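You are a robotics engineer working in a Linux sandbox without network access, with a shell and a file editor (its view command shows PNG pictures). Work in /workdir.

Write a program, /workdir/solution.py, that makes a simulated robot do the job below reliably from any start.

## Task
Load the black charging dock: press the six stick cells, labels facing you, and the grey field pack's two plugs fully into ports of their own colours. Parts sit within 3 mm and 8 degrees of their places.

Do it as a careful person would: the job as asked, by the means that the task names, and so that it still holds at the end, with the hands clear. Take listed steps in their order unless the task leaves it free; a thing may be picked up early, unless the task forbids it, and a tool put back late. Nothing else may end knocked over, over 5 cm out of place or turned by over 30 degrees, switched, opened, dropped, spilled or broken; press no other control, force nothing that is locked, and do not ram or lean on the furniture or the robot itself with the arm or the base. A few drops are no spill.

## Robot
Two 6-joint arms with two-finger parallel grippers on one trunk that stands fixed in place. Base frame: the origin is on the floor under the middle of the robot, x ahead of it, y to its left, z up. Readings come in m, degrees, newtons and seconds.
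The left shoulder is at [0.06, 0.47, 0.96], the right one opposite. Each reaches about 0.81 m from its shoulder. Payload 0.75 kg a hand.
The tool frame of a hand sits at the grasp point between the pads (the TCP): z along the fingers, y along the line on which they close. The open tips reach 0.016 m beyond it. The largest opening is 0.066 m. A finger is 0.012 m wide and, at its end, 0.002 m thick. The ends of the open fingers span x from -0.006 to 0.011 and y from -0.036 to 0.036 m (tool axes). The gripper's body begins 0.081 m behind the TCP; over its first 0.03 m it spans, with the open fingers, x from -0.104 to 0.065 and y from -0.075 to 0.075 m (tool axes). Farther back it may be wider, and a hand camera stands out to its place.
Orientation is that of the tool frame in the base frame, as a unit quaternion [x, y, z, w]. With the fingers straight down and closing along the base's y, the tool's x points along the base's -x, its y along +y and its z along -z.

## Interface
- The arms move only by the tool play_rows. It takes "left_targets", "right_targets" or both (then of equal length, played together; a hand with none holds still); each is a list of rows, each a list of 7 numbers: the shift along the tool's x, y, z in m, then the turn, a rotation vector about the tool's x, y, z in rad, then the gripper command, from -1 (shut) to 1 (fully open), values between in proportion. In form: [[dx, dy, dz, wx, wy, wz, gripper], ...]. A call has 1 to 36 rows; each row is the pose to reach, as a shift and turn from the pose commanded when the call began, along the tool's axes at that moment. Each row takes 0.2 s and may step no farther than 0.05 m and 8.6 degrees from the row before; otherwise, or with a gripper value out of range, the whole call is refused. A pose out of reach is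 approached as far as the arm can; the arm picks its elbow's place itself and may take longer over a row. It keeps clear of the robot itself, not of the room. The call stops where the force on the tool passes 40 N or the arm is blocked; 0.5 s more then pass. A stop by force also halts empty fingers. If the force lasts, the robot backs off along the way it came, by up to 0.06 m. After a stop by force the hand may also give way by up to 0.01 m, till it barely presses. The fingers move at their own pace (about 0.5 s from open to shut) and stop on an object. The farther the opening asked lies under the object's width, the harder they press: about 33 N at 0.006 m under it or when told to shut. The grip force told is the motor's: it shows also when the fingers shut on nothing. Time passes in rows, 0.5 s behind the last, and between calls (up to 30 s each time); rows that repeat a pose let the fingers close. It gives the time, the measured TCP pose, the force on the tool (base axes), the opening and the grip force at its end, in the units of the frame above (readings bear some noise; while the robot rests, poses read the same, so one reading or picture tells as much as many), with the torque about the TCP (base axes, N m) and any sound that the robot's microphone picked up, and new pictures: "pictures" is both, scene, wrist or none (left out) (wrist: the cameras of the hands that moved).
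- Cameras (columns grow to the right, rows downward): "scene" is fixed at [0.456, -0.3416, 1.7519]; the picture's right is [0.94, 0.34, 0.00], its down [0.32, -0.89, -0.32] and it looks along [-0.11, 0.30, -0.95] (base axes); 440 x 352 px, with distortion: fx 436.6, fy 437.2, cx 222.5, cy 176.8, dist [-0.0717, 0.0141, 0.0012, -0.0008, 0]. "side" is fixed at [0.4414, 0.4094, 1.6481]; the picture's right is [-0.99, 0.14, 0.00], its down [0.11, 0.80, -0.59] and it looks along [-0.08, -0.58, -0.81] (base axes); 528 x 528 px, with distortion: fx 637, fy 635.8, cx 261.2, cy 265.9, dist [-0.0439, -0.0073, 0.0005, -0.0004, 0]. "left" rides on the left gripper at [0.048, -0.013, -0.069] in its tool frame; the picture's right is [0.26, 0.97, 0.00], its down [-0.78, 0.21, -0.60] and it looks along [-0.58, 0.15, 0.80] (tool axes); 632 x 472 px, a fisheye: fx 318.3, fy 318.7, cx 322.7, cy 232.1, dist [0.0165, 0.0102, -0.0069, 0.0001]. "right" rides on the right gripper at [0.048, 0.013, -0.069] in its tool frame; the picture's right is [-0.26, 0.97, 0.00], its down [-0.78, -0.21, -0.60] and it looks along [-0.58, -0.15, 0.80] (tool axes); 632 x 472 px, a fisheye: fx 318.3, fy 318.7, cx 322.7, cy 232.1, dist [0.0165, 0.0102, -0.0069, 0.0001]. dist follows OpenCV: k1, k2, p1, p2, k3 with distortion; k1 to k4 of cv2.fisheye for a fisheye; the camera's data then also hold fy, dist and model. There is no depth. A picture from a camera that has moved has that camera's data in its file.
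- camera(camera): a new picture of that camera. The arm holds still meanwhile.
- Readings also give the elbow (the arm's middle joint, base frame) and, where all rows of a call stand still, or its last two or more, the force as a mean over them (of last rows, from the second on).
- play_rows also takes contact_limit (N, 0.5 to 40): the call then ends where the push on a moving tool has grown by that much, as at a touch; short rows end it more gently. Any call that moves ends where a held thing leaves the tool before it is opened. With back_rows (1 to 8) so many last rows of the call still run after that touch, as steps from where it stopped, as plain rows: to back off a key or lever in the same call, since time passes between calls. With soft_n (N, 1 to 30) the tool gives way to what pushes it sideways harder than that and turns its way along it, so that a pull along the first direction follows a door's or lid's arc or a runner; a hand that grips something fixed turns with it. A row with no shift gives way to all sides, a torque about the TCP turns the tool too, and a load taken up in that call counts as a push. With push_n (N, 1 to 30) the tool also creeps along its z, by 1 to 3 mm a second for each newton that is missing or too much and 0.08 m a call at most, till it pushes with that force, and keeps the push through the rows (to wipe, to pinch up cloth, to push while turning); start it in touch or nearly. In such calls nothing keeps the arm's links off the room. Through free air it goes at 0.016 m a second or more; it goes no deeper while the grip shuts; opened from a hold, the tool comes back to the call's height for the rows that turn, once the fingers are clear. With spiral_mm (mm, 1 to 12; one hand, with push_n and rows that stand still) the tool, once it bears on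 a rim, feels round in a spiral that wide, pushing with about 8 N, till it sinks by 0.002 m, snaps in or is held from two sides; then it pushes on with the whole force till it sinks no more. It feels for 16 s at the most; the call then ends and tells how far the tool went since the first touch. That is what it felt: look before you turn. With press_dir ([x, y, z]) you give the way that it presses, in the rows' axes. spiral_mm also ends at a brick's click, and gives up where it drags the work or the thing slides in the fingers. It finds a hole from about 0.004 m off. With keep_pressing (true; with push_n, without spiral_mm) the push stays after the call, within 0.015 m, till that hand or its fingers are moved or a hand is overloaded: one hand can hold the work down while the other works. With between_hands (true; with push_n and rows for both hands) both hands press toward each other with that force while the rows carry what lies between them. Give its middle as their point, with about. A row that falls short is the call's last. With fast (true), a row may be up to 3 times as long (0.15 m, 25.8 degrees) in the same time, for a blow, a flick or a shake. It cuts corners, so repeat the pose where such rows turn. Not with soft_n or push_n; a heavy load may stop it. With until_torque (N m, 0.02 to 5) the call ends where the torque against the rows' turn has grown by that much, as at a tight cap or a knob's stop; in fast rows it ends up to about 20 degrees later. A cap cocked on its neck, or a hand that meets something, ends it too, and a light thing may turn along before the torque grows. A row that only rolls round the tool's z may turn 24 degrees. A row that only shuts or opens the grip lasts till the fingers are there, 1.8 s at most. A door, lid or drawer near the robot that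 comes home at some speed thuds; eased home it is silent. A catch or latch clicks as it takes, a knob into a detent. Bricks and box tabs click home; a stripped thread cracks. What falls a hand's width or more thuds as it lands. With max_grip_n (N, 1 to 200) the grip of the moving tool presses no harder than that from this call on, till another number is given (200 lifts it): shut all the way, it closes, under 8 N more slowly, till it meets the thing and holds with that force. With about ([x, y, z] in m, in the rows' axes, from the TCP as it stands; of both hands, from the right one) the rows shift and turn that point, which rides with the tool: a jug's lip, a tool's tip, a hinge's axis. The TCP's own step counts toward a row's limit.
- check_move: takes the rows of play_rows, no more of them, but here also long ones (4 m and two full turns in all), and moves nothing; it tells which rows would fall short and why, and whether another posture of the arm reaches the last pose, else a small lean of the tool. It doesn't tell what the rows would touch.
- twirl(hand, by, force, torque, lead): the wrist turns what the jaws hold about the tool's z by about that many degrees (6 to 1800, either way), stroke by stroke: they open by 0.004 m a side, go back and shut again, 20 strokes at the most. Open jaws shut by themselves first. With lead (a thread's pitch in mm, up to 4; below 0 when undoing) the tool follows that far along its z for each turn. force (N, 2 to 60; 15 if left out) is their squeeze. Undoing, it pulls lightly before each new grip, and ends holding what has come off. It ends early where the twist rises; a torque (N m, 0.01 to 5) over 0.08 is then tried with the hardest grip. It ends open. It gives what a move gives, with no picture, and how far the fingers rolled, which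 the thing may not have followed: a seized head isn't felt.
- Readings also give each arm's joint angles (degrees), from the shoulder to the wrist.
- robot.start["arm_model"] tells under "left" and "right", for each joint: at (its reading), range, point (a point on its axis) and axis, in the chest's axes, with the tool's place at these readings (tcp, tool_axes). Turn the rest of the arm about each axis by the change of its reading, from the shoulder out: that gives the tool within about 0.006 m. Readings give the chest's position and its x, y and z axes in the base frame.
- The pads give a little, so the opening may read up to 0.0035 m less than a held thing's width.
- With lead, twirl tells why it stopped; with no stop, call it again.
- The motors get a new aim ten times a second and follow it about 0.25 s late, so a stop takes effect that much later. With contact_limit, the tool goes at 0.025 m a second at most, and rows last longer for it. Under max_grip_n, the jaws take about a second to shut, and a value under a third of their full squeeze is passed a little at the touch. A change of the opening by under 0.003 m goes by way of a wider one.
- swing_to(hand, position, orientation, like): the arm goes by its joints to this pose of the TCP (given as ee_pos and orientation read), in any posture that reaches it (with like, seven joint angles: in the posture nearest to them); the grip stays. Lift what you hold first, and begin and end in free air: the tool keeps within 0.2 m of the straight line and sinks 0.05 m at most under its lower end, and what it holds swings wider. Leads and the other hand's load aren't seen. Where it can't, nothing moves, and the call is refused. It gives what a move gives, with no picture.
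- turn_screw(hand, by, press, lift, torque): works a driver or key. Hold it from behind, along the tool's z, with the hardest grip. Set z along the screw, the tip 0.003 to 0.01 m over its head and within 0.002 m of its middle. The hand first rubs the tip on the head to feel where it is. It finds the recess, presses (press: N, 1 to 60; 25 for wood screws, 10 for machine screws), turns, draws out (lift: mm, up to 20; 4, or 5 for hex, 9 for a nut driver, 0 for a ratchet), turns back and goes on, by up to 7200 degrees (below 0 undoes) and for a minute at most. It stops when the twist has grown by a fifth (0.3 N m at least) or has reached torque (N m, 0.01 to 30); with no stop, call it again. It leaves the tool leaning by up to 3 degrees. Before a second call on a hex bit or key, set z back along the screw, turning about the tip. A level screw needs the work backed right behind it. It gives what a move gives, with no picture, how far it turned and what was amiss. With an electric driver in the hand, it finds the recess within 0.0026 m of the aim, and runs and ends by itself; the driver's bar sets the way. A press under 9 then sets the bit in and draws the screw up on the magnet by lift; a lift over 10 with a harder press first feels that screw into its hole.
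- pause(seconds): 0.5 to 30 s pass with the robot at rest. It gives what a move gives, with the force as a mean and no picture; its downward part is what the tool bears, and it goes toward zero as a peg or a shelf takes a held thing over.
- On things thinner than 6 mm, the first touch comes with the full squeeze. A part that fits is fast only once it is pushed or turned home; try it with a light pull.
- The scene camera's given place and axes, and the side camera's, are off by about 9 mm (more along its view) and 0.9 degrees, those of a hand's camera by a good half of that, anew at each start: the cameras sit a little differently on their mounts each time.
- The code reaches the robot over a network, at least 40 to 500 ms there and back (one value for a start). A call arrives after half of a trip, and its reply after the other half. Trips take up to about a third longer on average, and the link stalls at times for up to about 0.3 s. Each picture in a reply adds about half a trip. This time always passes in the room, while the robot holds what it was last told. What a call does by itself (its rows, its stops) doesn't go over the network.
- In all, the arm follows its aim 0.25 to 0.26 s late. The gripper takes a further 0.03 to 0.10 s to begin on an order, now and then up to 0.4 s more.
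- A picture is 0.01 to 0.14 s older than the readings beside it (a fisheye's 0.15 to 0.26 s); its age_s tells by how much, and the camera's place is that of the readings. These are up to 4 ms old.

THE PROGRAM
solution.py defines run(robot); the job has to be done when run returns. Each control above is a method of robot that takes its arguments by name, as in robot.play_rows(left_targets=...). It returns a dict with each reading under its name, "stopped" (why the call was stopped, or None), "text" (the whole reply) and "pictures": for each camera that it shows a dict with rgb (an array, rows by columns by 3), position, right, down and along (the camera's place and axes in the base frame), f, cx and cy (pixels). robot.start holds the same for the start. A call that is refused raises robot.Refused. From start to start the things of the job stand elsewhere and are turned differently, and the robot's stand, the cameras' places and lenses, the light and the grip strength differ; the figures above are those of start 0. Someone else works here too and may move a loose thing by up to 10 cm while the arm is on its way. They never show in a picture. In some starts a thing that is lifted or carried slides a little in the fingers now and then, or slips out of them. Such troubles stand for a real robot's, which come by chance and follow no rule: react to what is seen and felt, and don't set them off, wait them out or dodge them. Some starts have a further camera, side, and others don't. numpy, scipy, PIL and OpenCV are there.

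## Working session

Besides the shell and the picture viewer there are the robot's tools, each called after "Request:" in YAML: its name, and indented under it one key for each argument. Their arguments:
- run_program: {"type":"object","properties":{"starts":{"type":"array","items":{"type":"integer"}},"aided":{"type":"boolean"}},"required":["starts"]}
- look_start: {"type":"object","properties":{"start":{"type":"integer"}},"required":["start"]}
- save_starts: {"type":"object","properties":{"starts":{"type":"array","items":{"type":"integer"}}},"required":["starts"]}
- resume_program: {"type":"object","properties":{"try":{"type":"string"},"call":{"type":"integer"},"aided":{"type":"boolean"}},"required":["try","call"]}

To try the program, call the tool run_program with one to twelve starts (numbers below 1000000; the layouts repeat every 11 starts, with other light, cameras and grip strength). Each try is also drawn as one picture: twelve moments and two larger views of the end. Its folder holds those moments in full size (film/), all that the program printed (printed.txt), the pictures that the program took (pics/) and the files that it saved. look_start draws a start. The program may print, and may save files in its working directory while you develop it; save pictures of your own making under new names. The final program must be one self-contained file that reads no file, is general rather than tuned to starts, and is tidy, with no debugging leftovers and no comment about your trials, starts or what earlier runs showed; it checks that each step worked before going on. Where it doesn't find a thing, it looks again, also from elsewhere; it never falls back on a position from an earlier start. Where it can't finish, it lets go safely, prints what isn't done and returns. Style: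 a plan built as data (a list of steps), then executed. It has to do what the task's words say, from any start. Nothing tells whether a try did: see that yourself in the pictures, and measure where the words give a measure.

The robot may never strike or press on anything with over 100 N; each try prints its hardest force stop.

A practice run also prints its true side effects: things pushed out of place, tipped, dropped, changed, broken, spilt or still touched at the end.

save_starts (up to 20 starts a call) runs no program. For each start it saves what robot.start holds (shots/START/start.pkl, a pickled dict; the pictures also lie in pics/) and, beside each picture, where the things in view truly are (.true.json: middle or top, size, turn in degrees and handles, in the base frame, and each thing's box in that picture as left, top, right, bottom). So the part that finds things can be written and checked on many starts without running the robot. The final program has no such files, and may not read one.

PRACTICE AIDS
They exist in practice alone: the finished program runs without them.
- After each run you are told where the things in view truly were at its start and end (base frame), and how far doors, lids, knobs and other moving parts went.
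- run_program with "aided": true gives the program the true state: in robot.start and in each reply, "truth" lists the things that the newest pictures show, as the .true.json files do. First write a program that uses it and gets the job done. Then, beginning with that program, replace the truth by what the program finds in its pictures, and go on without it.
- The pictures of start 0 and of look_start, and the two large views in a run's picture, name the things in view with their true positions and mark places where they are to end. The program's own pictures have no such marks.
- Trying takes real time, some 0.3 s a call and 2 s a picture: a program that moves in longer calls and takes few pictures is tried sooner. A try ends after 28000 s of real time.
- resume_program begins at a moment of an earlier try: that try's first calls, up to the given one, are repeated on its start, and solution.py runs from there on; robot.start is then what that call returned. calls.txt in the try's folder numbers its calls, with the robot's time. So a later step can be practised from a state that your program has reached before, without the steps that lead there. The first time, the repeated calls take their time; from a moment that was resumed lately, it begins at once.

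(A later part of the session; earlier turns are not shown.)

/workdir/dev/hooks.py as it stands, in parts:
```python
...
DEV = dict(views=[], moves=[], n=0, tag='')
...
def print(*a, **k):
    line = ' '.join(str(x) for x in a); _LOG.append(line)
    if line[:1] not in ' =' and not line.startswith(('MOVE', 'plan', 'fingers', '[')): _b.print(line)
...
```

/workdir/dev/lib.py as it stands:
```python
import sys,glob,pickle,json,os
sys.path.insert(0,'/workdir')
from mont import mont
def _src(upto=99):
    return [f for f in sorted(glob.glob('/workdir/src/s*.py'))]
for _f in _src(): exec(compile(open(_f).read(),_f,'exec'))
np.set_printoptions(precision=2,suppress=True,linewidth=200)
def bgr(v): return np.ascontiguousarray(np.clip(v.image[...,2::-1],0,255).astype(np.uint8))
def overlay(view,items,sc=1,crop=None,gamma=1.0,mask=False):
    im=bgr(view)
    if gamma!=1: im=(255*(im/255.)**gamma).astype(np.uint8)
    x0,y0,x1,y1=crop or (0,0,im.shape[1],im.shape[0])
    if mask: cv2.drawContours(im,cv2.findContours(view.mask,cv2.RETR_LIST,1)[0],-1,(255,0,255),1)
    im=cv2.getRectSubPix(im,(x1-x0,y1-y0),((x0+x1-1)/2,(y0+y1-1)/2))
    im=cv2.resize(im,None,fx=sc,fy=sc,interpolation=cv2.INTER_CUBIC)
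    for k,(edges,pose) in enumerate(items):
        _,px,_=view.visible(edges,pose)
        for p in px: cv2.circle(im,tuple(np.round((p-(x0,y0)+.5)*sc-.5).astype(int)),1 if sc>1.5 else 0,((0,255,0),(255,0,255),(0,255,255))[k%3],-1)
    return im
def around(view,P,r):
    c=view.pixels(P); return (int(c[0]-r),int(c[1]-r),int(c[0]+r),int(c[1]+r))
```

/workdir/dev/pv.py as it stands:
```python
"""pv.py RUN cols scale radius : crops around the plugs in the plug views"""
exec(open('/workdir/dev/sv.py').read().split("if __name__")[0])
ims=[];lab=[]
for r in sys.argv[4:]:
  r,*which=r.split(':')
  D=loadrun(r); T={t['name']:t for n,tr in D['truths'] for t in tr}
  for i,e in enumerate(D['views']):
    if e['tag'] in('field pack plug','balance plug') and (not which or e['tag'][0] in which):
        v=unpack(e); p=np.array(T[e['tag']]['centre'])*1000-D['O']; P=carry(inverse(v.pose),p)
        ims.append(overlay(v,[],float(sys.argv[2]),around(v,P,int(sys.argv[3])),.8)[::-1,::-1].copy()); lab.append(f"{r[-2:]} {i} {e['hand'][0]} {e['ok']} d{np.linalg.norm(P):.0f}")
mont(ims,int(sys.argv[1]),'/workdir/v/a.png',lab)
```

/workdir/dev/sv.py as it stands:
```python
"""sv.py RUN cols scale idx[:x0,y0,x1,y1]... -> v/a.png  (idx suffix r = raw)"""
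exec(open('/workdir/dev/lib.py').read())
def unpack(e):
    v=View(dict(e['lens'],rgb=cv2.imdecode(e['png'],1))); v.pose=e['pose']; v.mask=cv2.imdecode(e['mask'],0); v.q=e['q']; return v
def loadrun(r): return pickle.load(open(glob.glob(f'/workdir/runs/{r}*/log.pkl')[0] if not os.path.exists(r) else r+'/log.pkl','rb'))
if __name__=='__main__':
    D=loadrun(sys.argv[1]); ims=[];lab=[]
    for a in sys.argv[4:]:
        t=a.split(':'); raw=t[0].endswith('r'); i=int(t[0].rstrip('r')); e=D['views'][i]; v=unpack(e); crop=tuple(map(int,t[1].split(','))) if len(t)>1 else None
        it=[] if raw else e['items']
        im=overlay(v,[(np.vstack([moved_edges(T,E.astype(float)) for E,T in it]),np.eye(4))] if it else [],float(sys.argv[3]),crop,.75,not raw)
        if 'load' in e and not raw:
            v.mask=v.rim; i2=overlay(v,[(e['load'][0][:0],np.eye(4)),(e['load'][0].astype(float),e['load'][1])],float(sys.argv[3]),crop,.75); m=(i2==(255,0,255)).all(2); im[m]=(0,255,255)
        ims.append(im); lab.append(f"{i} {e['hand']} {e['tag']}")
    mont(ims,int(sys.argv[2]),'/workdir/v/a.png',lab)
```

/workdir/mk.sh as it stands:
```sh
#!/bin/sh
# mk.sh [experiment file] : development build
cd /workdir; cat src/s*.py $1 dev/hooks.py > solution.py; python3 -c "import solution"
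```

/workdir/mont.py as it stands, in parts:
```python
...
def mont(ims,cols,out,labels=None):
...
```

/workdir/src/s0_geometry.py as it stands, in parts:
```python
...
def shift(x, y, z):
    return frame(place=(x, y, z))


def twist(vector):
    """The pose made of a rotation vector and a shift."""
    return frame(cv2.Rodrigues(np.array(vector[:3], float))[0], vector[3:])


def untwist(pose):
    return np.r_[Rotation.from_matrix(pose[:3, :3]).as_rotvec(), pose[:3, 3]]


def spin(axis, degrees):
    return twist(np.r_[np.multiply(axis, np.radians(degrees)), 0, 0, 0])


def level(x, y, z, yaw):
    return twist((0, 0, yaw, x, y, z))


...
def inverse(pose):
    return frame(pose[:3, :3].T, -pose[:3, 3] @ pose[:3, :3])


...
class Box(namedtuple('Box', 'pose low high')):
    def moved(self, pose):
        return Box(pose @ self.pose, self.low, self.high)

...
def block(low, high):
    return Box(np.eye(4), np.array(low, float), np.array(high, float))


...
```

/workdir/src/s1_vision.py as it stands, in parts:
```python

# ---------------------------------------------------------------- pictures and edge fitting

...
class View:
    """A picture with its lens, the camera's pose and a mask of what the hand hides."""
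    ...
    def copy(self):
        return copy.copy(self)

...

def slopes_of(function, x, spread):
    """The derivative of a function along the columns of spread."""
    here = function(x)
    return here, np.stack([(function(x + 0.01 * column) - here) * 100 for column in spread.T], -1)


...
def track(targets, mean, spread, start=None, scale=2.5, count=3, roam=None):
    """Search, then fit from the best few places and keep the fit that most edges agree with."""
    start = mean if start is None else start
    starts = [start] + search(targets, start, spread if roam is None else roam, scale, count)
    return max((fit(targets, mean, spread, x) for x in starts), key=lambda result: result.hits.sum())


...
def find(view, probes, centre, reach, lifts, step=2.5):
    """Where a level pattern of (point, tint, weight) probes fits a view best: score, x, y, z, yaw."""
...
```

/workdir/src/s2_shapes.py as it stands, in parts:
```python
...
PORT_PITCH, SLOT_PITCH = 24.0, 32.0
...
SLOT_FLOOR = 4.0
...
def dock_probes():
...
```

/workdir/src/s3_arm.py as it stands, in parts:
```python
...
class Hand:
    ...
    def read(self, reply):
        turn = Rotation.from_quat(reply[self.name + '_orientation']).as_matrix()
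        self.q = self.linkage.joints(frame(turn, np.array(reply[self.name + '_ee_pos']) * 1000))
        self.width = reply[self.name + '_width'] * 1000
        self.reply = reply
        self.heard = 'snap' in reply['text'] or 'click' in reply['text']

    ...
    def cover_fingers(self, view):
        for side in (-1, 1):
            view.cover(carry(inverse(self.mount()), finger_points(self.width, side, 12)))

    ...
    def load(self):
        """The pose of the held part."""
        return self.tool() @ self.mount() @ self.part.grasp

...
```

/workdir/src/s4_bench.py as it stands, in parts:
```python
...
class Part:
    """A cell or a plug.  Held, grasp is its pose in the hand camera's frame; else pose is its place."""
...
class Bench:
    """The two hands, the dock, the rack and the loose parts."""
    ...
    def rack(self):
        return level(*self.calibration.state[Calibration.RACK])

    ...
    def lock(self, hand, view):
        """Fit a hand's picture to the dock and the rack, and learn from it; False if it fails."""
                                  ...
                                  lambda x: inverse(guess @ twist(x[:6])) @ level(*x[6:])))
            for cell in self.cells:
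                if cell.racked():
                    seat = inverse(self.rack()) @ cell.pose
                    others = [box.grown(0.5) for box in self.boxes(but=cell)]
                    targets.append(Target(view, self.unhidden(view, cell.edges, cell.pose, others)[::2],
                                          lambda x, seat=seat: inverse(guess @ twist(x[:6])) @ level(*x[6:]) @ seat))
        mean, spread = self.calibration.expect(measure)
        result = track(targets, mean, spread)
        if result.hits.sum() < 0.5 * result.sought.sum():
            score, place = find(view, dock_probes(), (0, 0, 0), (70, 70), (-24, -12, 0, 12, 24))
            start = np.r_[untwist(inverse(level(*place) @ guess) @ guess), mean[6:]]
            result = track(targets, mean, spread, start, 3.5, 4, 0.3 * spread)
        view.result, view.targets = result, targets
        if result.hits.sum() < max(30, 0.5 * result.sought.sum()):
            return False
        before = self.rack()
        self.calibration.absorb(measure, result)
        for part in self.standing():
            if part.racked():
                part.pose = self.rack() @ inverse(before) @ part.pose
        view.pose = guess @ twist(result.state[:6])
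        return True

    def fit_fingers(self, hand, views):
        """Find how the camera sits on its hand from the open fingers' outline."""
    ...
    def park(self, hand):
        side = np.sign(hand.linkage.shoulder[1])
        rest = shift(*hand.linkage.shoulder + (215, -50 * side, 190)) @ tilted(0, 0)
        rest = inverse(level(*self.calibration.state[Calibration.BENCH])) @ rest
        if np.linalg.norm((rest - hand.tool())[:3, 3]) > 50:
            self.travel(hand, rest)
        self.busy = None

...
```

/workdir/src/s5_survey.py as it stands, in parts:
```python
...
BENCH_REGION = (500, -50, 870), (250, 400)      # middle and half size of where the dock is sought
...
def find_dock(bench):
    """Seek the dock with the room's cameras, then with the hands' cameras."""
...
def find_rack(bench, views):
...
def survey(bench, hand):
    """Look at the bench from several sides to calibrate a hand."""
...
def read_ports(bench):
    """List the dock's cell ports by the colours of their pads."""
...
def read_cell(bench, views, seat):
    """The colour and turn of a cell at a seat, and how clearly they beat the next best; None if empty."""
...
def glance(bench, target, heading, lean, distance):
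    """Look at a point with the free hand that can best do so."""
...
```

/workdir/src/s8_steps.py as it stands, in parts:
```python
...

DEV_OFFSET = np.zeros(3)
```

View /workdir/v/a.png

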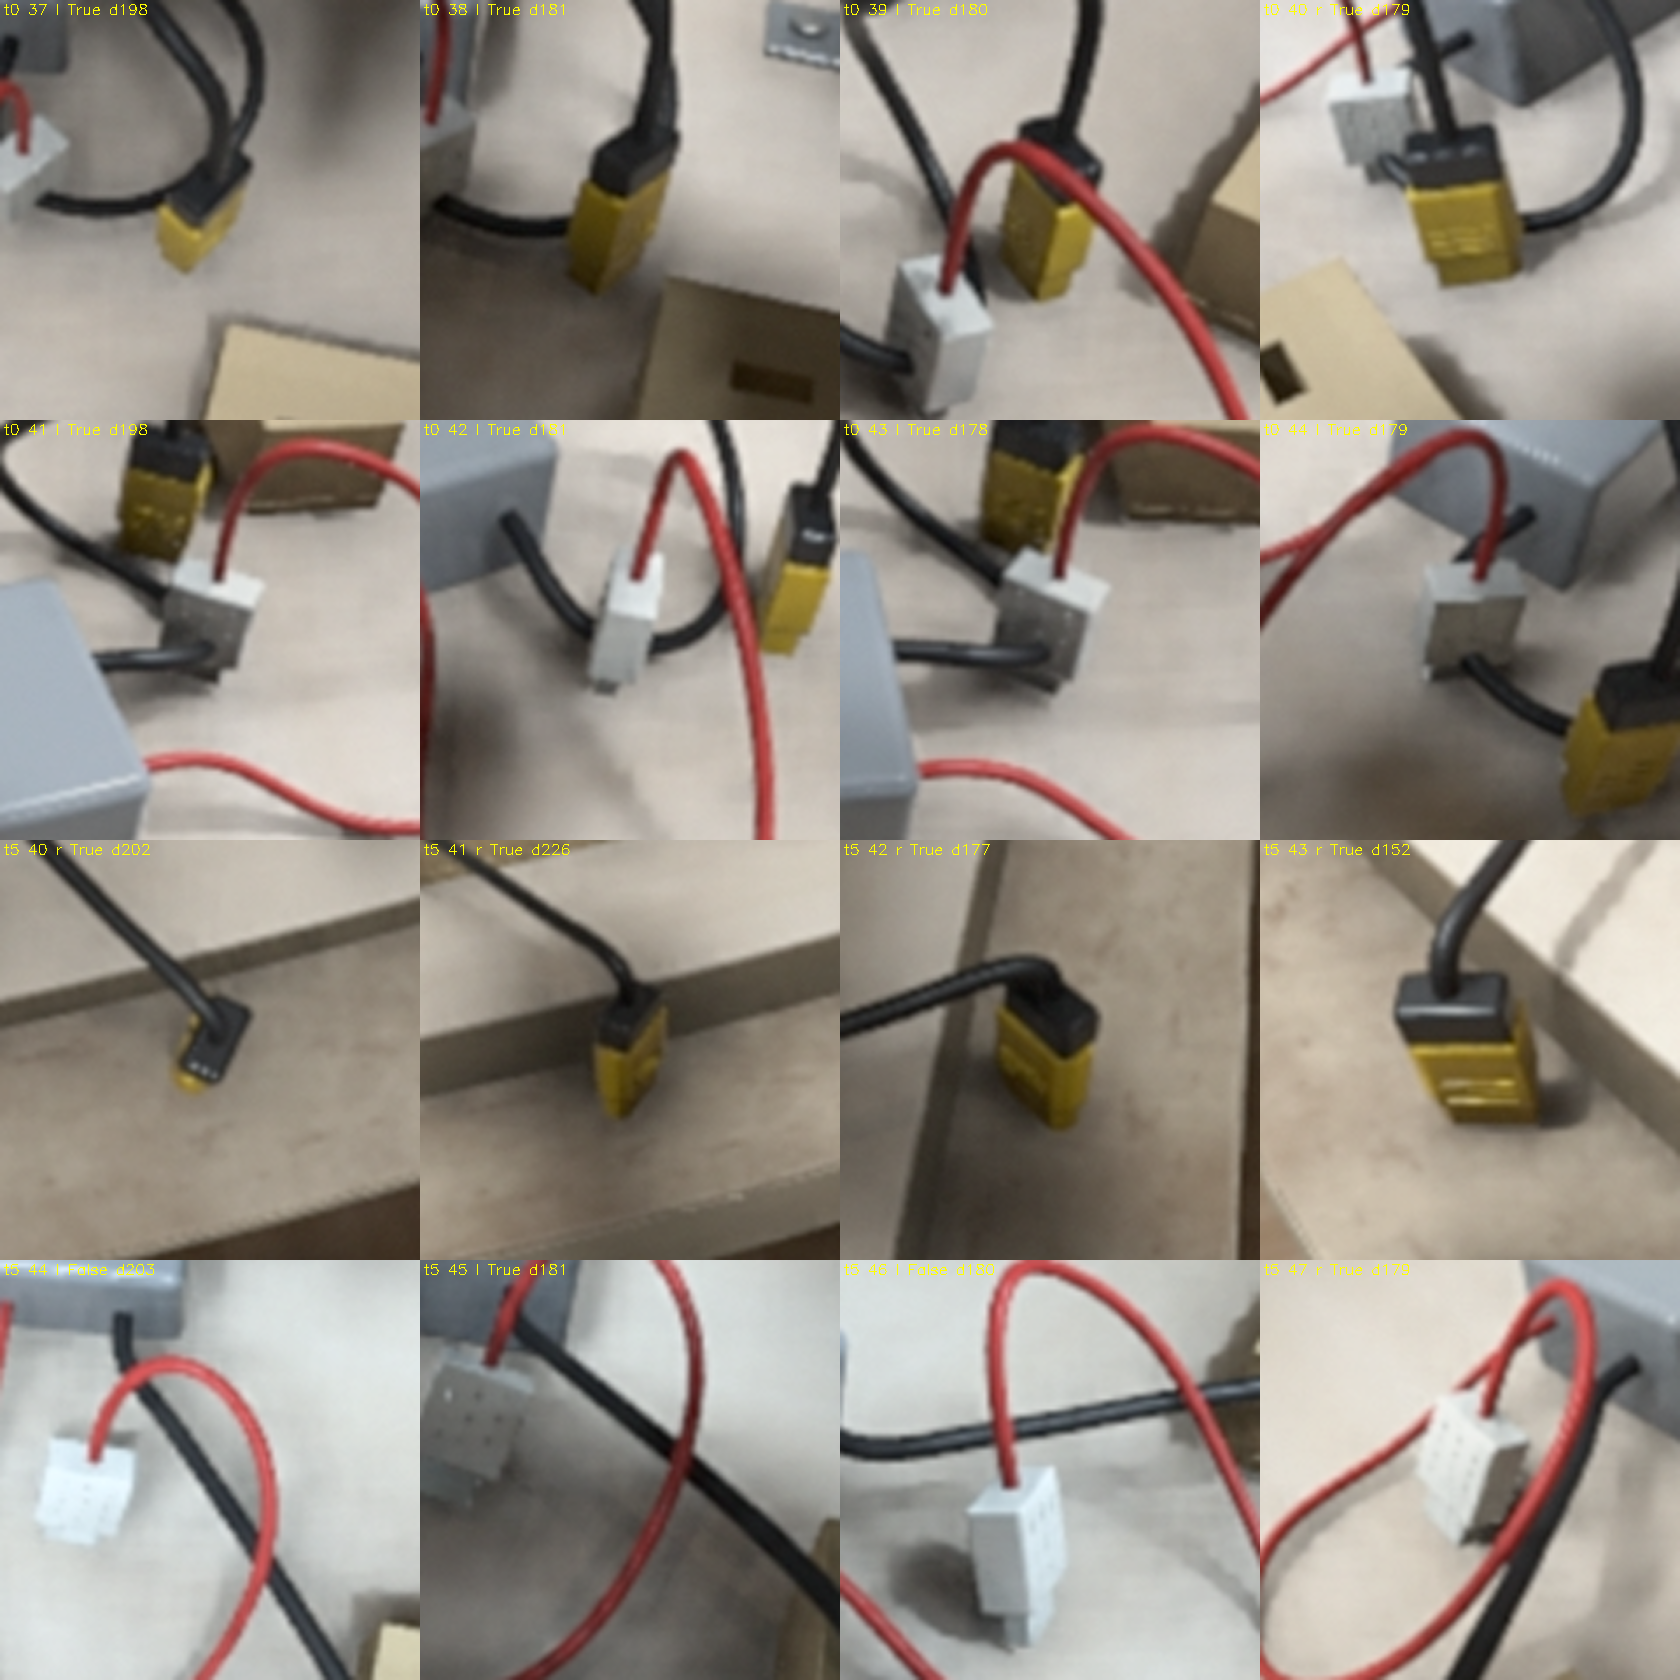

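```bash
cd /workdir
python3 - <<'EOF'
def sub(f,a,b):
    s=open(f).read(); assert s.count(a)==1,(f,a,s.count(a)); open(f,'w').write(s.replace(a,b))
sub('src/s8_steps.py',"\n\nDEV_OFFSET = np.zeros(3)\n","")
sub('src/s4_bench.py',"""        result = track(targets, mean, spread)
        if result.hits.sum() < 0.5 * result.sought.sum():
            score, place = find(view, dock_probes(), (0, 0, 0), (70, 70), (-24, -12, 0, 12, 24))
            start = np.r_[untwist(inverse(level(*place) @ guess) @ guess), mean[6:]]
            result = track(targets, mean, spread, start, 3.5, 4, 0.3 * spread)
        view.result, view.targets = result, targets
        if result.hits.sum() < max(30, 0.5 * result.sought.sum()):
            return False
""","""        result = track(targets, mean, spread)
        if np.linalg.norm(spread[3:6]) > 9 or agreement(result) < 0.6:
            _, place = find(view, dock_probes(), (0, 0, 0), (70, 70), (-24, -12, 0, 12, 24))
            fitted = guess @ twist(result.state[:6])
            rivals = [inverse(level(*place)) @ guess] + [shift(0, k * PORT_PITCH, 0) @ fitted for k in (-1, 1)]
            result = max([result] + [track(targets, mean, spread, np.r_[untwist(inverse(guess) @ pose), mean[6:]],
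                                           3.5, 4, 0.3 * spread) for pose in rivals], key=agreement)
        view.result, view.targets = result, targets
        if agreement(result) < 0.55:
            return False
""")
sub('src/s1_vision.py',"""def slopes_of(""","""def agreement(result):
    \"\"\"The share of the edges sought that a fit found, marked down where they are few.\"\"\"
    return result.hits.sum() / (result.sought.sum() + 8)


def slopes_of(""")
sub('src/s1_vision.py',"key=lambda result: result.hits.sum())","key=agreement)")
EOF
cat > dev/rs.py <<'EOF'
"""replay the survey's locks offline"""
exec(open('/workdir/dev/sv.py').read().split("if __name__")[0])
import time
class Fake:
    def __init__(s,n): s.start=pickle.load(open(f'/workdir/shots/{n}/start.pkl','rb'))
def replay(r,verbose=True):
    D=loadrun(r); n=int(r.split('start')[1]); b=Bench(Fake(n if n<20 else n%11))
    seen={}
    for e in D['views']:
        if e['tag']=='' : seen.setdefault(e['call'],e)
    for cam in b.robot.start['pictures']:
        if cam not in('left','right'):
            sc,pl=find(View(b.robot.start['pictures'][cam]),dock_probes(),*BENCH_REGION,[0]); b.calibration.state[:4]=pl; break
    out=[]
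    for h in b.hands:
        es=[e for e in seen.values() if e['hand']==h.name][:4]; vs=[]
        for e in es:
            v=unpack(e); v.mask=v.rim.copy(); vs.append(v)
        b.fit_fingers(h,vs); L=[]
        for v in vs:
            h.cover_fingers(v); ok=b.lock(h,v); out.append(f'{agreement(v.result):.2f}'); L+=[v]*ok
        if not b.rack_found:
            find_rack(b,L)
            for v in L: b.lock(h,v); out.append(f'{agreement(v.result):.2f}')
        b.views+=L; out.append('|')
    print(r,*out,b.calibration.state[4:8])
    return b,D
if __name__=='__main__':
    for r in sys.argv[1:]:
        t=time.time(); b,D=replay(r); read_ports(b); print(''.join(s.name[0] for s in b.sites),round(time.time()-t))
        for i in range(6): read_cell(b,b.views,b.rack()@shift(0,i*SLOT_PITCH,SLOT_FLOOR))
EOF
python3 dev/rs.py 008_start0 008_start1 008_start2 008_start5 007_start1 007_start3 | cut -c1-150 | awk '/cell/{printf "%s%s %s/%s  ", substr($2,1,1),$3,$4,$7; n++; if(n%6==0) print ""; next}{print}'
```

```text
008_start0 0.96 0.94 0.97 0.94 0.90 0.92 0.94 0.90 | 0.92 0.87 0.87 0.93 | [-135.58  -13.75   -0.27    0.  ]
brrbbr 4
r0 0.176/-0.09  b90 0.351/0.293  b0 0.2/-0.049  r180 0.622/0.476  r90 0.506/0.334  b0 0.057/-0.178  
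008_start1 0.97 0.96 0.94 0.92 0.93 0.93 0.94 0.91 | 0.91 0.92 0.94 0.92 | [-135.68  -13.56   -0.13   -0.  ]
brrbbr 4
r0 0.232/-0.06  b90 0.242/0.176  b0 0.099/-0.159  r180 0.675/0.517  r90 0.407/0.357  b0 0.061/-0.226  
008_start2 0.96 0.93 0.94 0.95 0.92 0.89 0.93 0.93 | 0.89 0.86 0.93 0.91 | [-135.7   -13.59   -0.27    0.  ]
brrbbr 3
r0 0.241/-0.038  b90 0.291/0.247  b0 0.025/-0.221  r180 0.602/0.509  r90 0.43/0.36  b0 -0.032/-0.223  
008_start5 0.96 0.94 0.95 0.96 0.88 0.91 0.92 0.92 | 0.91 0.87 0.92 0.92 | [-135.57  -13.96   -0.32    0.  ]
brrbbr 4
r0 0.246/0.044  b90 0.41/0.379  b0 0.223/0.053  r180 0.665/0.537  r90 0.593/0.458  b0 0.1/-0.149  
007_start1 0.96 0.93 0.95 0.90 0.93 0.91 0.94 0.90 | 0.90 0.90 0.94 0.92 | [-135.76  -13.61   -0.08   -0.  ]
brrbbr 4
r0 0.239/-0.071  b90 0.23/0.181  b0 0.115/-0.172  r180 0.673/0.508  r90 0.421/0.292  b0 0.047/-0.194  
007_start3 0.96 0.94 0.96 0.95 0.90 0.91 0.93 0.93 | 0.91 0.89 0.72 0.93 | [-135.72  -13.68   -0.23   -0.  ]
brrbbr 4
r0 0.228/-0.03  b90 0.358/0.214  b0 0.228/-0.018  r180 0.664/0.514  r90 0.517/0.376  b0 0.172/-0.04  
```

```bash
cd /workdir && cat > dev/fv.py <<'EOF'
exec(open('/workdir/dev/sv.py').read().split("if __name__")[0])
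ims=[];lab=[];C={}
for a in sys.argv[3:]:
    r,idx=a.split(':'); D=loadrun(r)
    for i in idx.split(','):
        e=D['views'][int(i)]; ims.append(overlay(unpack(e),[],float(sys.argv[2]),None,.85)[::-1,::-1].copy()); lab.append(f"{r} {i} {e['hand']} {e['tag']}")
mont(ims,int(sys.argv[1]),'/workdir/v/a.png',lab)
EOF
python3 dev/fv.py 3 0.95 008_start0:37,42 008_start1:14,15 008_start2:20,24
```

```text
(no output)
```

View /workdir/v/a.png

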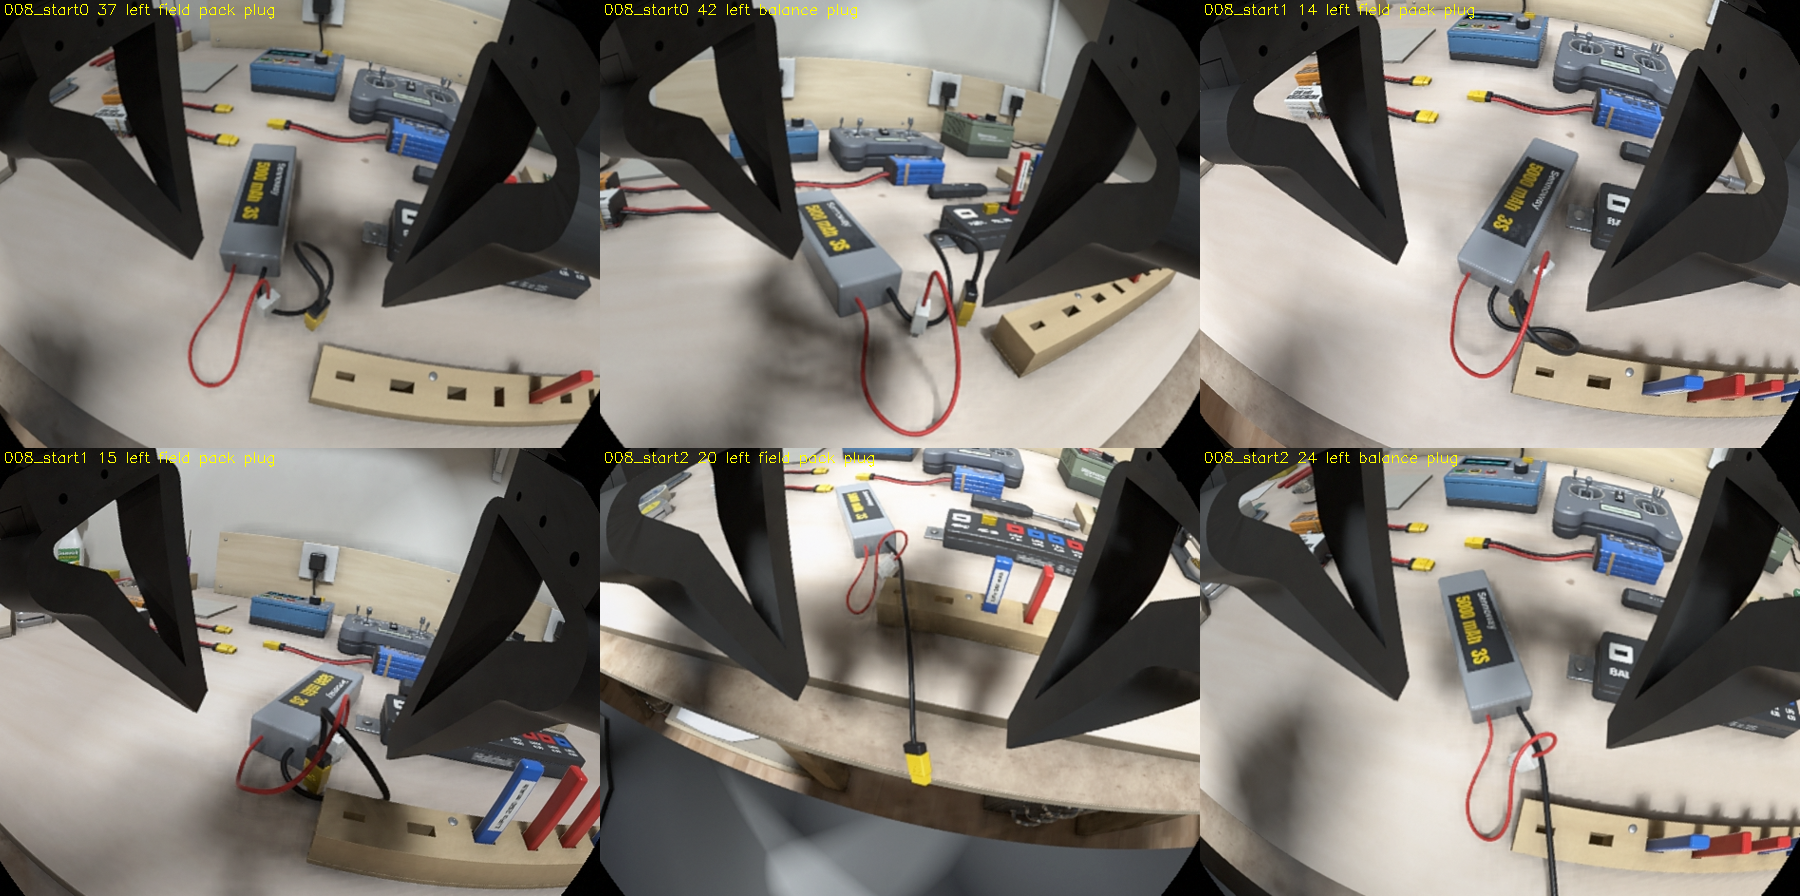

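```bash
cd /workdir && cat > dev/x3.py <<'EOF'


def run(robot):
    bench = Bench(robot)
    find_dock(bench)
    for hand in bench.hands:
        survey(bench, hand)
    read_ports(bench)
    for i in range(6):
        bench.cells.append(Part('red', bench.rack() @ shift(0, i * 32, 4))); bench.cells[-1].box = block((-6, -6, 0), (6, 6, 68))
    T = {t['name']: t for n, tr in DEV['truths'] for t in tr}
    c0 = [t['centre'] for t in robot.start['truth'] if t['name'] == 'stick cell'] + [t['centre'] for n, tr in DEV['truths'][:25] for t in tr if t['name'] == 'stick cell']
    O = np.array([c0[0][0] * 1000 + 136, min(c[1] for c in c0) * 1000 + 14, 868.]); DEV['O'] = O
    DEV['tag'] = 'over'
    for heading, lean, d in ((0, 20, 280), (-70, 40, 250), (60, 40, 250), (-20, 50, 280)):
        glance(bench, np.array([-140, 220, 10.]), heading, lean, d)
    T = {t['name']: t for n, tr in DEV['truths'] for t in tr}
    at = lambda name: np.array(T[name]['centre']) * 1000 - O
    bench.UNSEEN = bench.UNSEEN + [block((-68, -22, -14), (68, 22, 14)).moved(shift(*at('field pack')) @ spin(Z, T['field pack']['yaw']))] + [
        block((-10, -10, -14), (10, 10, 14)).moved(shift(*at(n))) for n in ('field pack plug', 'balance plug')]
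    for name in ('field pack plug', 'balance plug'):
        DEV['tag'] = name
        for heading, lean, d in ((-100, 55, 120), (-45, 55, 120), (10, 55, 120), (70, 55, 120)):
            glance(bench, at(name), heading, lean, d)
    for h in bench.hands[::-1]: bench.park(h)
    for name in ('field pack plug', 'balance plug'):
        S = [np.array(t['centre']) * 1000 for n, tr in DEV['truths'] for t in tr if t['name'] == name]
        print(name, 'moved', np.abs(np.array(S) - S[0]).max())
EOF
./mk.sh dev/x3.py && echo built
```

```text
built
```

Request:
run_program:
  starts: [1,2,4,6,7,8,9]
  aided: true

```text
start 1: the program ran to its end; ended at 232 s after 62 calls; force stops 0; side effects: none; picture: runs/009_start1/film.png
truly, at the start (base frame, m): stick cell middle [0.385, 0.056, 0.906], turned 90.0 degrees; stick cell middle [0.385, 0.12, 0.906], turned -90.0 degrees; stick cell middle [0.385, 0.024, 0.906], turned -90.0 degrees; stick cell middle [0.385, -0.04, 0.906], turned -90.0 degrees; stick cell middle [0.385, 0.088, 0.906], turned 0.0 degrees; stick cell middle [0.385, -0.008, 0.906], turned 0.0 degrees; field pack plug middle [0.423, 0.214, 0.882], turned 56.0 degrees; balance plug middle [0.453, 0.204, 0.879], turned -34.0 degrees; balance lead middle [0.411, 0.226, 0.907]; field pack lead middle [0.411, 0.203, 0.897]; spinner middle [0.46, -0.245, 0.998], turned -90.0 degrees; cracked airscrew middle [0.46, -0.245, 0.971], turned -65.0 degrees; field pack middle [0.504, 0.227, 0.882], turned 167.0 degrees; nut driver middle [0.605, 0.07, 0.877], turned 180.0 degrees; new airscrew middle [0.45, -0.38, 0.89], turned 0.0 degrees; flight battery middle [0.665, 0.141, 0.883], turned 91.0 degrees
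truly, at the end (base frame, m): stick cell middle [0.385, 0.056, 0.906], turned 90.0 degrees; stick cell middle [0.385, 0.12, 0.906], turned -90.0 degrees; stick cell middle [0.385, 0.024, 0.906], turned -90.0 degrees; stick cell middle [0.385, -0.04, 0.906], turned -90.0 degrees; stick cell middle [0.385, 0.088, 0.906], turned 0.0 degrees; stick cell middle [0.385, -0.008, 0.906], turned 0.0 degrees; field pack plug middle [0.423, 0.212, 0.882], turned 59.0 degrees; balance plug middle [0.45, 0.205, 0.88], turned -25.0 degrees; spinner middle [0.46, -0.245, 0.998], turned -90.0 degrees; cracked airscrew middle [0.46, -0.245, 0.971], turned -65.0 degrees; new airscrew middle [0.45, -0.38, 0.89], turned 0.0 degrees; scrap tray middle [0.455, -0.477, 0.88], turned -90.0 degrees; balance lead middle [0.406, 0.229, 0.904]; field pack lead middle [0.412, 0.202, 0.896]; field pack middle [0.504, 0.227, 0.882], turned 167.0 degrees; white battery minus lead middle [0.609, 0.433, 0.872]
field pack plug moved 4.0
balance plug moved 3.0
calls 62 views 24 cpu 12

start 2: the program ran to its end; ended at 239 s after 67 calls; force stops 0; side effects: none; picture: runs/009_start2/film.png
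truly, at the start (base frame, m): stick cell middle [0.335, 0.006, 0.906], turned 90.0 degrees; stick cell middle [0.335, 0.07, 0.906], turned -90.0 degrees; stick cell middle [0.335, -0.026, 0.906], turned -90.0 degrees; stick cell middle [0.335, -0.09, 0.906], turned -90.0 degrees; stick cell middle [0.335, 0.038, 0.906], turned 0.0 degrees; stick cell middle [0.335, -0.058, 0.906], turned 0.0 degrees; field pack plug middle [0.216, 0.1, 0.862], turned 79.0 degrees; balance plug middle [0.377, 0.163, 0.879], turned -135.0 degrees; field pack lead middle [0.32, 0.135, 0.889]; balance lead middle [0.36, 0.172, 0.889]; spinner middle [0.41, -0.295, 0.998], turned -90.0 degrees; cracked airscrew middle [0.41, -0.295, 0.971], turned -65.0 degrees; field pack middle [0.466, 0.217, 0.882], turned -150.0 degrees; nut driver middle [0.555, 0.02, 0.877], turned 180.0 degrees; speed controller board middle [0.59, -0.11, 0.882], turned -90.0 degrees; flight battery middle [0.615, 0.091, 0.883], turned 91.0 degrees
truly, at the end (base frame, m): stick cell middle [0.335, 0.006, 0.906], turned 90.0 degrees; stick cell middle [0.335, 0.07, 0.906], turned -90.0 degrees; stick cell middle [0.335, -0.026, 0.906], turned -90.0 degrees; stick cell middle [0.335, -0.09, 0.906], turned -90.0 degrees; stick cell middle [0.335, 0.038, 0.906], turned 0.0 degrees; stick cell middle [0.335, -0.058, 0.906], turned 0.0 degrees; field pack plug middle [0.216, 0.1, 0.862], turned 79.0 degrees; balance plug middle [0.377, 0.163, 0.879], turned -135.0 degrees; spinner middle [0.41, -0.295, 0.998], turned -90.0 degrees; cracked airscrew middle [0.41, -0.295, 0.971], turned -65.0 degrees; new airscrew middle [0.4, -0.43, 0.89], turned 0.0 degrees; scrap tray middle [0.405, -0.527, 0.88], turned -90.0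 degrees; balance lead middle [0.36, 0.172, 0.889]; field pack middle [0.466, 0.217, 0.882], turned -150.0 degrees; field pack lead middle [0.32, 0.135, 0.889]; flight battery middle [0.558, 0.479, 0.883], turned -91.0 degrees
field pack plug moved 0.0
balance plug moved 0.0
calls 67 views 24 cpu 11

start 4: the program ran to its end; ended at 252 s after 62 calls; force stops 0; side effects: none; picture: runs/009_start4/film.png
truly, at the start (base frame, m): stick cell middle [0.385, -0.044, 0.906], turned 90.0 degrees; stick cell middle [0.385, 0.02, 0.906], turned -90.0 degrees; stick cell middle [0.385, -0.076, 0.906], turned -90.0 degrees; stick cell middle [0.385, -0.14, 0.906], turned -90.0 degrees; stick cell middle [0.385, -0.012, 0.906], turned 0.0 degrees; stick cell middle [0.385, -0.108, 0.906], turned 0.0 degrees; field pack plug middle [0.425, 0.114, 0.883], turned -75.0 degrees; balance plug middle [0.423, 0.147, 0.879], turned -143.0 degrees; spinner middle [0.46, -0.345, 0.998], turned -90.0 degrees; balance lead middle [0.404, 0.169, 0.89]; field pack lead middle [0.436, 0.116, 0.893]; cracked airscrew middle [0.46, -0.345, 0.971], turned -65.0 degrees; field pack middle [0.515, 0.18, 0.882], turned -164.0 degrees; speed controller board middle [0.64, -0.16, 0.882], turned -90.0 degrees; new airscrew middle [0.45, -0.48, 0.89], turned 0.0 degrees; nut driver middle [0.605, -0.03, 0.877], turned 180.0 degrees
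truly, at the end (base frame, m): stick cell middle [0.385, -0.044, 0.906], turned 90.0 degrees; stick cell middle [0.385, 0.02, 0.906], turned -90.0 degrees; stick cell middle [0.385, -0.076, 0.906], turned -90.0 degrees; stick cell middle [0.385, -0.14, 0.906], turned -90.0 degrees; stick cell middle [0.385, -0.012, 0.906], turned 0.0 degrees; stick cell middle [0.385, -0.108, 0.906], turned 0.0 degrees; field pack plug middle [0.425, 0.114, 0.883], turned -75.0 degrees; balance plug middle [0.423, 0.147, 0.879], turned -143.0 degrees; spinner middle [0.46, -0.345, 0.998], turned -90.0 degrees; cracked airscrew middle [0.46, -0.345, 0.971], turned -65.0 degrees; new airscrew middle [0.45, -0.48, 0.89], turned 0.0 degrees; scrap tray middle [0.455, -0.577, 0.88], turned -90.0 degrees; balance lead middle [0.404, 0.169, 0.89]; flight battery middle [0.608, 0.429, 0.883], turned -91.0 degrees; tape measure hook middle [0.567, 0.584, 0.881], slid to -0.0 (shut 0.0, open 0.05); tape measure middle [0.554, 0.604, 0.881], turned -114.0 degrees
truly, parts that move: tape measure hook slides from 0 (shut) to 50 (open) mm: -0 at the start, -0 to -0 on the way, -0 at the end
field pack plug moved 0.0
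balance plug moved 0.0
calls 62 views 24 cpu 11

start 6: the program ran to its end; ended at 232 s after 65 calls; force stops 0; side effects: none; picture: runs/009_start6/film.png
truly, at the start (base frame, m): stick cell middle [0.335, 0.106, 0.906], turned 90.0 degrees; stick cell middle [0.335, 0.17, 0.906], turned -90.0 degrees; stick cell middle [0.335, 0.074, 0.906], turned -90.0 degrees; stick cell middle [0.335, 0.01, 0.906], turned -90.0 degrees; stick cell middle [0.335, 0.138, 0.906], turned 0.0 degrees; stick cell middle [0.335, 0.042, 0.906], turned 0.0 degrees; field pack plug middle [0.373, 0.264, 0.882], turned 130.0 degrees; balance plug middle [0.306, 0.181, 0.879], turned -31.0 degrees; spinner middle [0.41, -0.195, 0.998], turned -90.0 degrees; cracked airscrew middle [0.41, -0.195, 0.971], turned -65.0 degrees; balance lead middle [0.335, 0.259, 0.894]; field pack lead middle [0.375, 0.262, 0.894]; field pack middle [0.465, 0.308, 0.882], turned 169.0 degrees; speed controller board middle [0.59, -0.01, 0.882], turned -90.0 degrees; new airscrew middle [0.4, -0.33, 0.89], turned 0.0 degrees; brass wool ball middle [0.57, -0.19, 0.888], turned -90.0 degrees
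truly, at the end (base frame, m): stick cell middle [0.335, 0.106, 0.906], turned 90.0 degrees; stick cell middle [0.335, 0.17, 0.906], turned -90.0 degrees; stick cell middle [0.335, 0.074, 0.906], turned -90.0 degrees; stick cell middle [0.335, 0.01, 0.906], turned -90.0 degrees; stick cell middle [0.335, 0.138, 0.906], turned 0.0 degrees; stick cell middle [0.335, 0.042, 0.906], turned 0.0 degrees; field pack plug middle [0.373, 0.264, 0.882], turned 130.0 degrees; balance plug middle [0.306, 0.181, 0.879], turned -31.0 degrees; new airscrew middle [0.4, -0.33, 0.89], turned 0.0 degrees; scrap tray middle [0.405, -0.427, 0.88], turned -90.0 degrees; spinner middle [0.41, -0.195, 0.998], turned -90.0 degrees; balance lead middle [0.335, 0.259, 0.894]; field pack lead middle [0.375, 0.262, 0.894]; cracked airscrew middle [0.41, -0.195, 0.971], turned -65.0 degrees; field pack middle [0.465, 0.308, 0.882], turned 169.0 degrees; white battery plug middle [0.557, 0.41, 0.872], turned 179.0 degrees
field pack plug moved 0.0
balance plug moved 0.0
calls 65 views 24 cpu 11

start 7: the program ran to its end; ended at 244 s after 68 calls; force stops 0; side effects: none; picture: runs/009_start7/film.png
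truly, at the start (base frame, m): stick cell middle [0.335, 0.006, 0.906], turned 90.0 degrees; stick cell middle [0.335, 0.07, 0.906], turned -90.0 degrees; stick cell middle [0.335, -0.026, 0.906], turned -90.0 degrees; stick cell middle [0.335, -0.09, 0.906], turned -90.0 degrees; stick cell middle [0.335, 0.038, 0.906], turned 0.0 degrees; stick cell middle [0.335, -0.058, 0.906], turned 0.0 degrees; field pack plug middle [0.374, 0.164, 0.882], turned 17.0 degrees; balance plug middle [0.293, 0.112, 0.88], turned -102.0 degrees; balance lead middle [0.324, 0.171, 0.887]; field pack lead middle [0.386, 0.179, 0.897]; spinner middle [0.41, -0.295, 0.998], turned -90.0 degrees; cracked airscrew middle [0.41, -0.295, 0.971], turned -65.0 degrees; field pack middle [0.465, 0.208, 0.882], turned 177.0 degrees; nut driver middle [0.555, 0.02, 0.877], turned 180.0 degrees; speed controller board middle [0.59, -0.11, 0.882], turned -90.0 degrees; white battery plug middle [0.557, 0.309, 0.872], turned 179.0 degrees
truly, at the end (base frame, m): stick cell middle [0.335, 0.006, 0.906], turned 90.0 degrees; stick cell middle [0.335, 0.07, 0.906], turned -90.0 degrees; stick cell middle [0.335, -0.026, 0.906], turned -90.0 degrees; stick cell middle [0.335, -0.09, 0.906], turned -90.0 degrees; stick cell middle [0.335, 0.038, 0.906], turned 0.0 degrees; stick cell middle [0.335, -0.058, 0.906], turned 0.0 degrees; field pack plug middle [0.374, 0.164, 0.882], turned 17.0 degrees; balance plug middle [0.293, 0.112, 0.88], turned -102.0 degrees; spinner middle [0.41, -0.295, 0.998], turned -90.0 degrees; cracked airscrew middle [0.41, -0.295, 0.971], turned -65.0 degrees; new airscrew middle [0.4, -0.43, 0.89], turned 0.0 degrees; scrap tray middle [0.405, -0.527, 0.88],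 turned -90.0 degrees; balance lead middle [0.324, 0.171, 0.887]; field pack lead middle [0.386, 0.179, 0.897]; field pack middle [0.465, 0.208, 0.882], turned 177.0 degrees; flight battery middle [0.558, 0.479, 0.883], turned -91.0 degrees
field pack plug moved 0.0
balance plug moved 0.0
calls 68 views 24 cpu 11

start 8: the program ran to its end; ended at 249 s after 71 calls; force stops 0; side effects: none; picture: runs/009_start8/film.png
truly, at the start (base frame, m): stick cell middle [0.335, -0.144, 0.906], turned 90.0 degrees; stick cell middle [0.335, -0.08, 0.906], turned -90.0 degrees; stick cell middle [0.335, -0.176, 0.906], turned -90.0 degrees; stick cell middle [0.335, -0.24, 0.906], turned -90.0 degrees; stick cell middle [0.335, -0.112, 0.906], turned 0.0 degrees; stick cell middle [0.335, -0.208, 0.906], turned 0.0 degrees; field pack plug middle [0.402, -0.021, 0.882], turned -173.0 degrees; balance plug middle [0.269, -0.032, 0.88], turned -121.0 degrees; spinner middle [0.41, -0.445, 0.998], turned -90.0 degrees; cracked airscrew middle [0.41, -0.445, 0.971], turned -65.0 degrees; tape measure middle [0.504, 0.504, 0.881], turned -114.0 degrees; plywood strip middle [0.452, 0.567, 0.877], turned -117.0 degrees; tape measure hook middle [0.517, 0.484, 0.881], slid to -0.0 (shut 0.0, open 0.05); masking tape roll middle [0.555, 0.572, 0.884], turned -90.0 degrees; rear left propeller nut middle [0.298, 0.67, 0.908], turned -90.0 degrees; rear left propeller middle [0.31, 0.675, 0.901], turned -90.0 degrees
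truly, at the end (base frame, m): stick cell middle [0.335, -0.144, 0.906], turned 90.0 degrees; stick cell middle [0.335, -0.08, 0.906], turned -90.0 degrees; stick cell middle [0.335, -0.176, 0.906], turned -90.0 degrees; stick cell middle [0.335, -0.24, 0.906], turned -90.0 degrees; stick cell middle [0.335, -0.112, 0.906], turned 0.0 degrees; stick cell middle [0.335, -0.208, 0.906], turned 0.0 degrees; field pack plug middle [0.402, -0.021, 0.882], turned -173.0 degrees; balance plug middle [0.269, -0.032, 0.88], turned -121.0 degrees; spinner middle [0.41, -0.445, 0.998], turned -90.0 degrees; cracked airscrew middle [0.41, -0.445, 0.971], turned -65.0 degrees; new airscrew middle [0.4, -0.58, 0.89], turned 0.0 degrees; rear left propeller nut middle [0.298, 0.67, 0.908], turned -90.0 degrees; rear left propeller middle [0.31, 0.675, 0.901], turned -90.0 degrees; plywood strip middle [0.452, 0.567, 0.877], turned -117.0 degrees; rear left motor middle [0.298, 0.67, 0.889], turned to -0.0 degrees (shut 0.0, open 360.0); tape measure middle [0.504, 0.504, 0.881], turned -114.0 degrees
truly, parts that move: tape measure hook slides from 0 (shut) to 50 (open) mm: -0 at the start, -0 to -0 on the way, -0 at the end; rear left motor turns from 0 (shut) to 360 (open) degrees: -0 at the start, -0 to -0 on the way, -0 at the end
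field pack plug moved 0.0
balance plug moved 0.0
calls 71 views 24 cpu 10

start 9: the program ran to its end; ended at 259 s after 69 calls; force stops 0; side effects: none; picture: runs/009_start9/film.png
truly, at the start (base frame, m): stick cell middle [0.385, -0.094, 0.906], turned 90.0 degrees; stick cell middle [0.385, -0.03, 0.906], turned -90.0 degrees; stick cell middle [0.385, -0.126, 0.906], turned -90.0 degrees; stick cell middle [0.385, -0.19, 0.906], turned -90.0 degrees; stick cell middle [0.385, -0.062, 0.906], turned 0.0 degrees; stick cell middle [0.385, -0.158, 0.906], turned 0.0 degrees; field pack plug middle [0.425, 0.064, 0.882], turned -150.0 degrees; balance plug middle [0.474, 0.004, 0.879], turned 71.0 degrees; field pack lead middle [0.437, 0.066, 0.896]; balance lead middle [0.435, 0.057, 0.885]; spinner middle [0.46, -0.395, 0.998], turned -90.0 degrees; cracked airscrew middle [0.46, -0.395, 0.971], turned -65.0 degrees; field pack middle [0.515, 0.108, 0.882], turned 169.0 degrees; nut driver middle [0.605, -0.08, 0.877], turned 180.0 degrees; speed controller board middle [0.64, -0.21, 0.882], turned -90.0 degrees; white battery plug middle [0.607, 0.21, 0.872], turned 179.0 degrees
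truly, at the end (base frame, m): stick cell middle [0.385, -0.094, 0.906], turned 90.0 degrees; stick cell middle [0.385, -0.03, 0.906], turned -90.0 degrees; stick cell middle [0.385, -0.126, 0.906], turned -90.0 degrees; stick cell middle [0.385, -0.19, 0.906], turned -90.0 degrees; stick cell middle [0.385, -0.062, 0.906], turned 0.0 degrees; stick cell middle [0.385, -0.158, 0.906], turned 0.0 degrees; field pack plug middle [0.425, 0.064, 0.882], turned -150.0 degrees; balance plug middle [0.474, 0.004, 0.879], turned 71.0 degrees; spinner middle [0.46, -0.395, 0.998], turned -90.0 degrees; knurled thumb nut middle [0.46, -0.395, 0.984], turned -90.0 degrees; cracked airscrew middle [0.46, -0.395, 0.971], turned -65.0 degrees; new airscrew middle [0.45, -0.53, 0.89], turned 0.0 degrees; scrap tray middle [0.455, -0.627, 0.88], turned -90.0 degrees; brass wool ball middle [0.62, -0.39, 0.888], turned -90.0 degrees
truly, parts that move: tape measure hook slides from 0 (shut) to 50 (open) mm: -0 at the start, -0 to -0 on the way, -0 at the end; rear left motor turns from 0 (shut) to 360 (open) degrees: -0 at the start, -0 to -0 on the way, -0 at the end
field pack plug moved 0.0
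balance plug moved 0.0
calls 69 views 24 cpu 11
```

```bash
cd /workdir && python3 dev/pv.py 4 3.6 58 009_start7 009_start9
```

```text
(no output)
```

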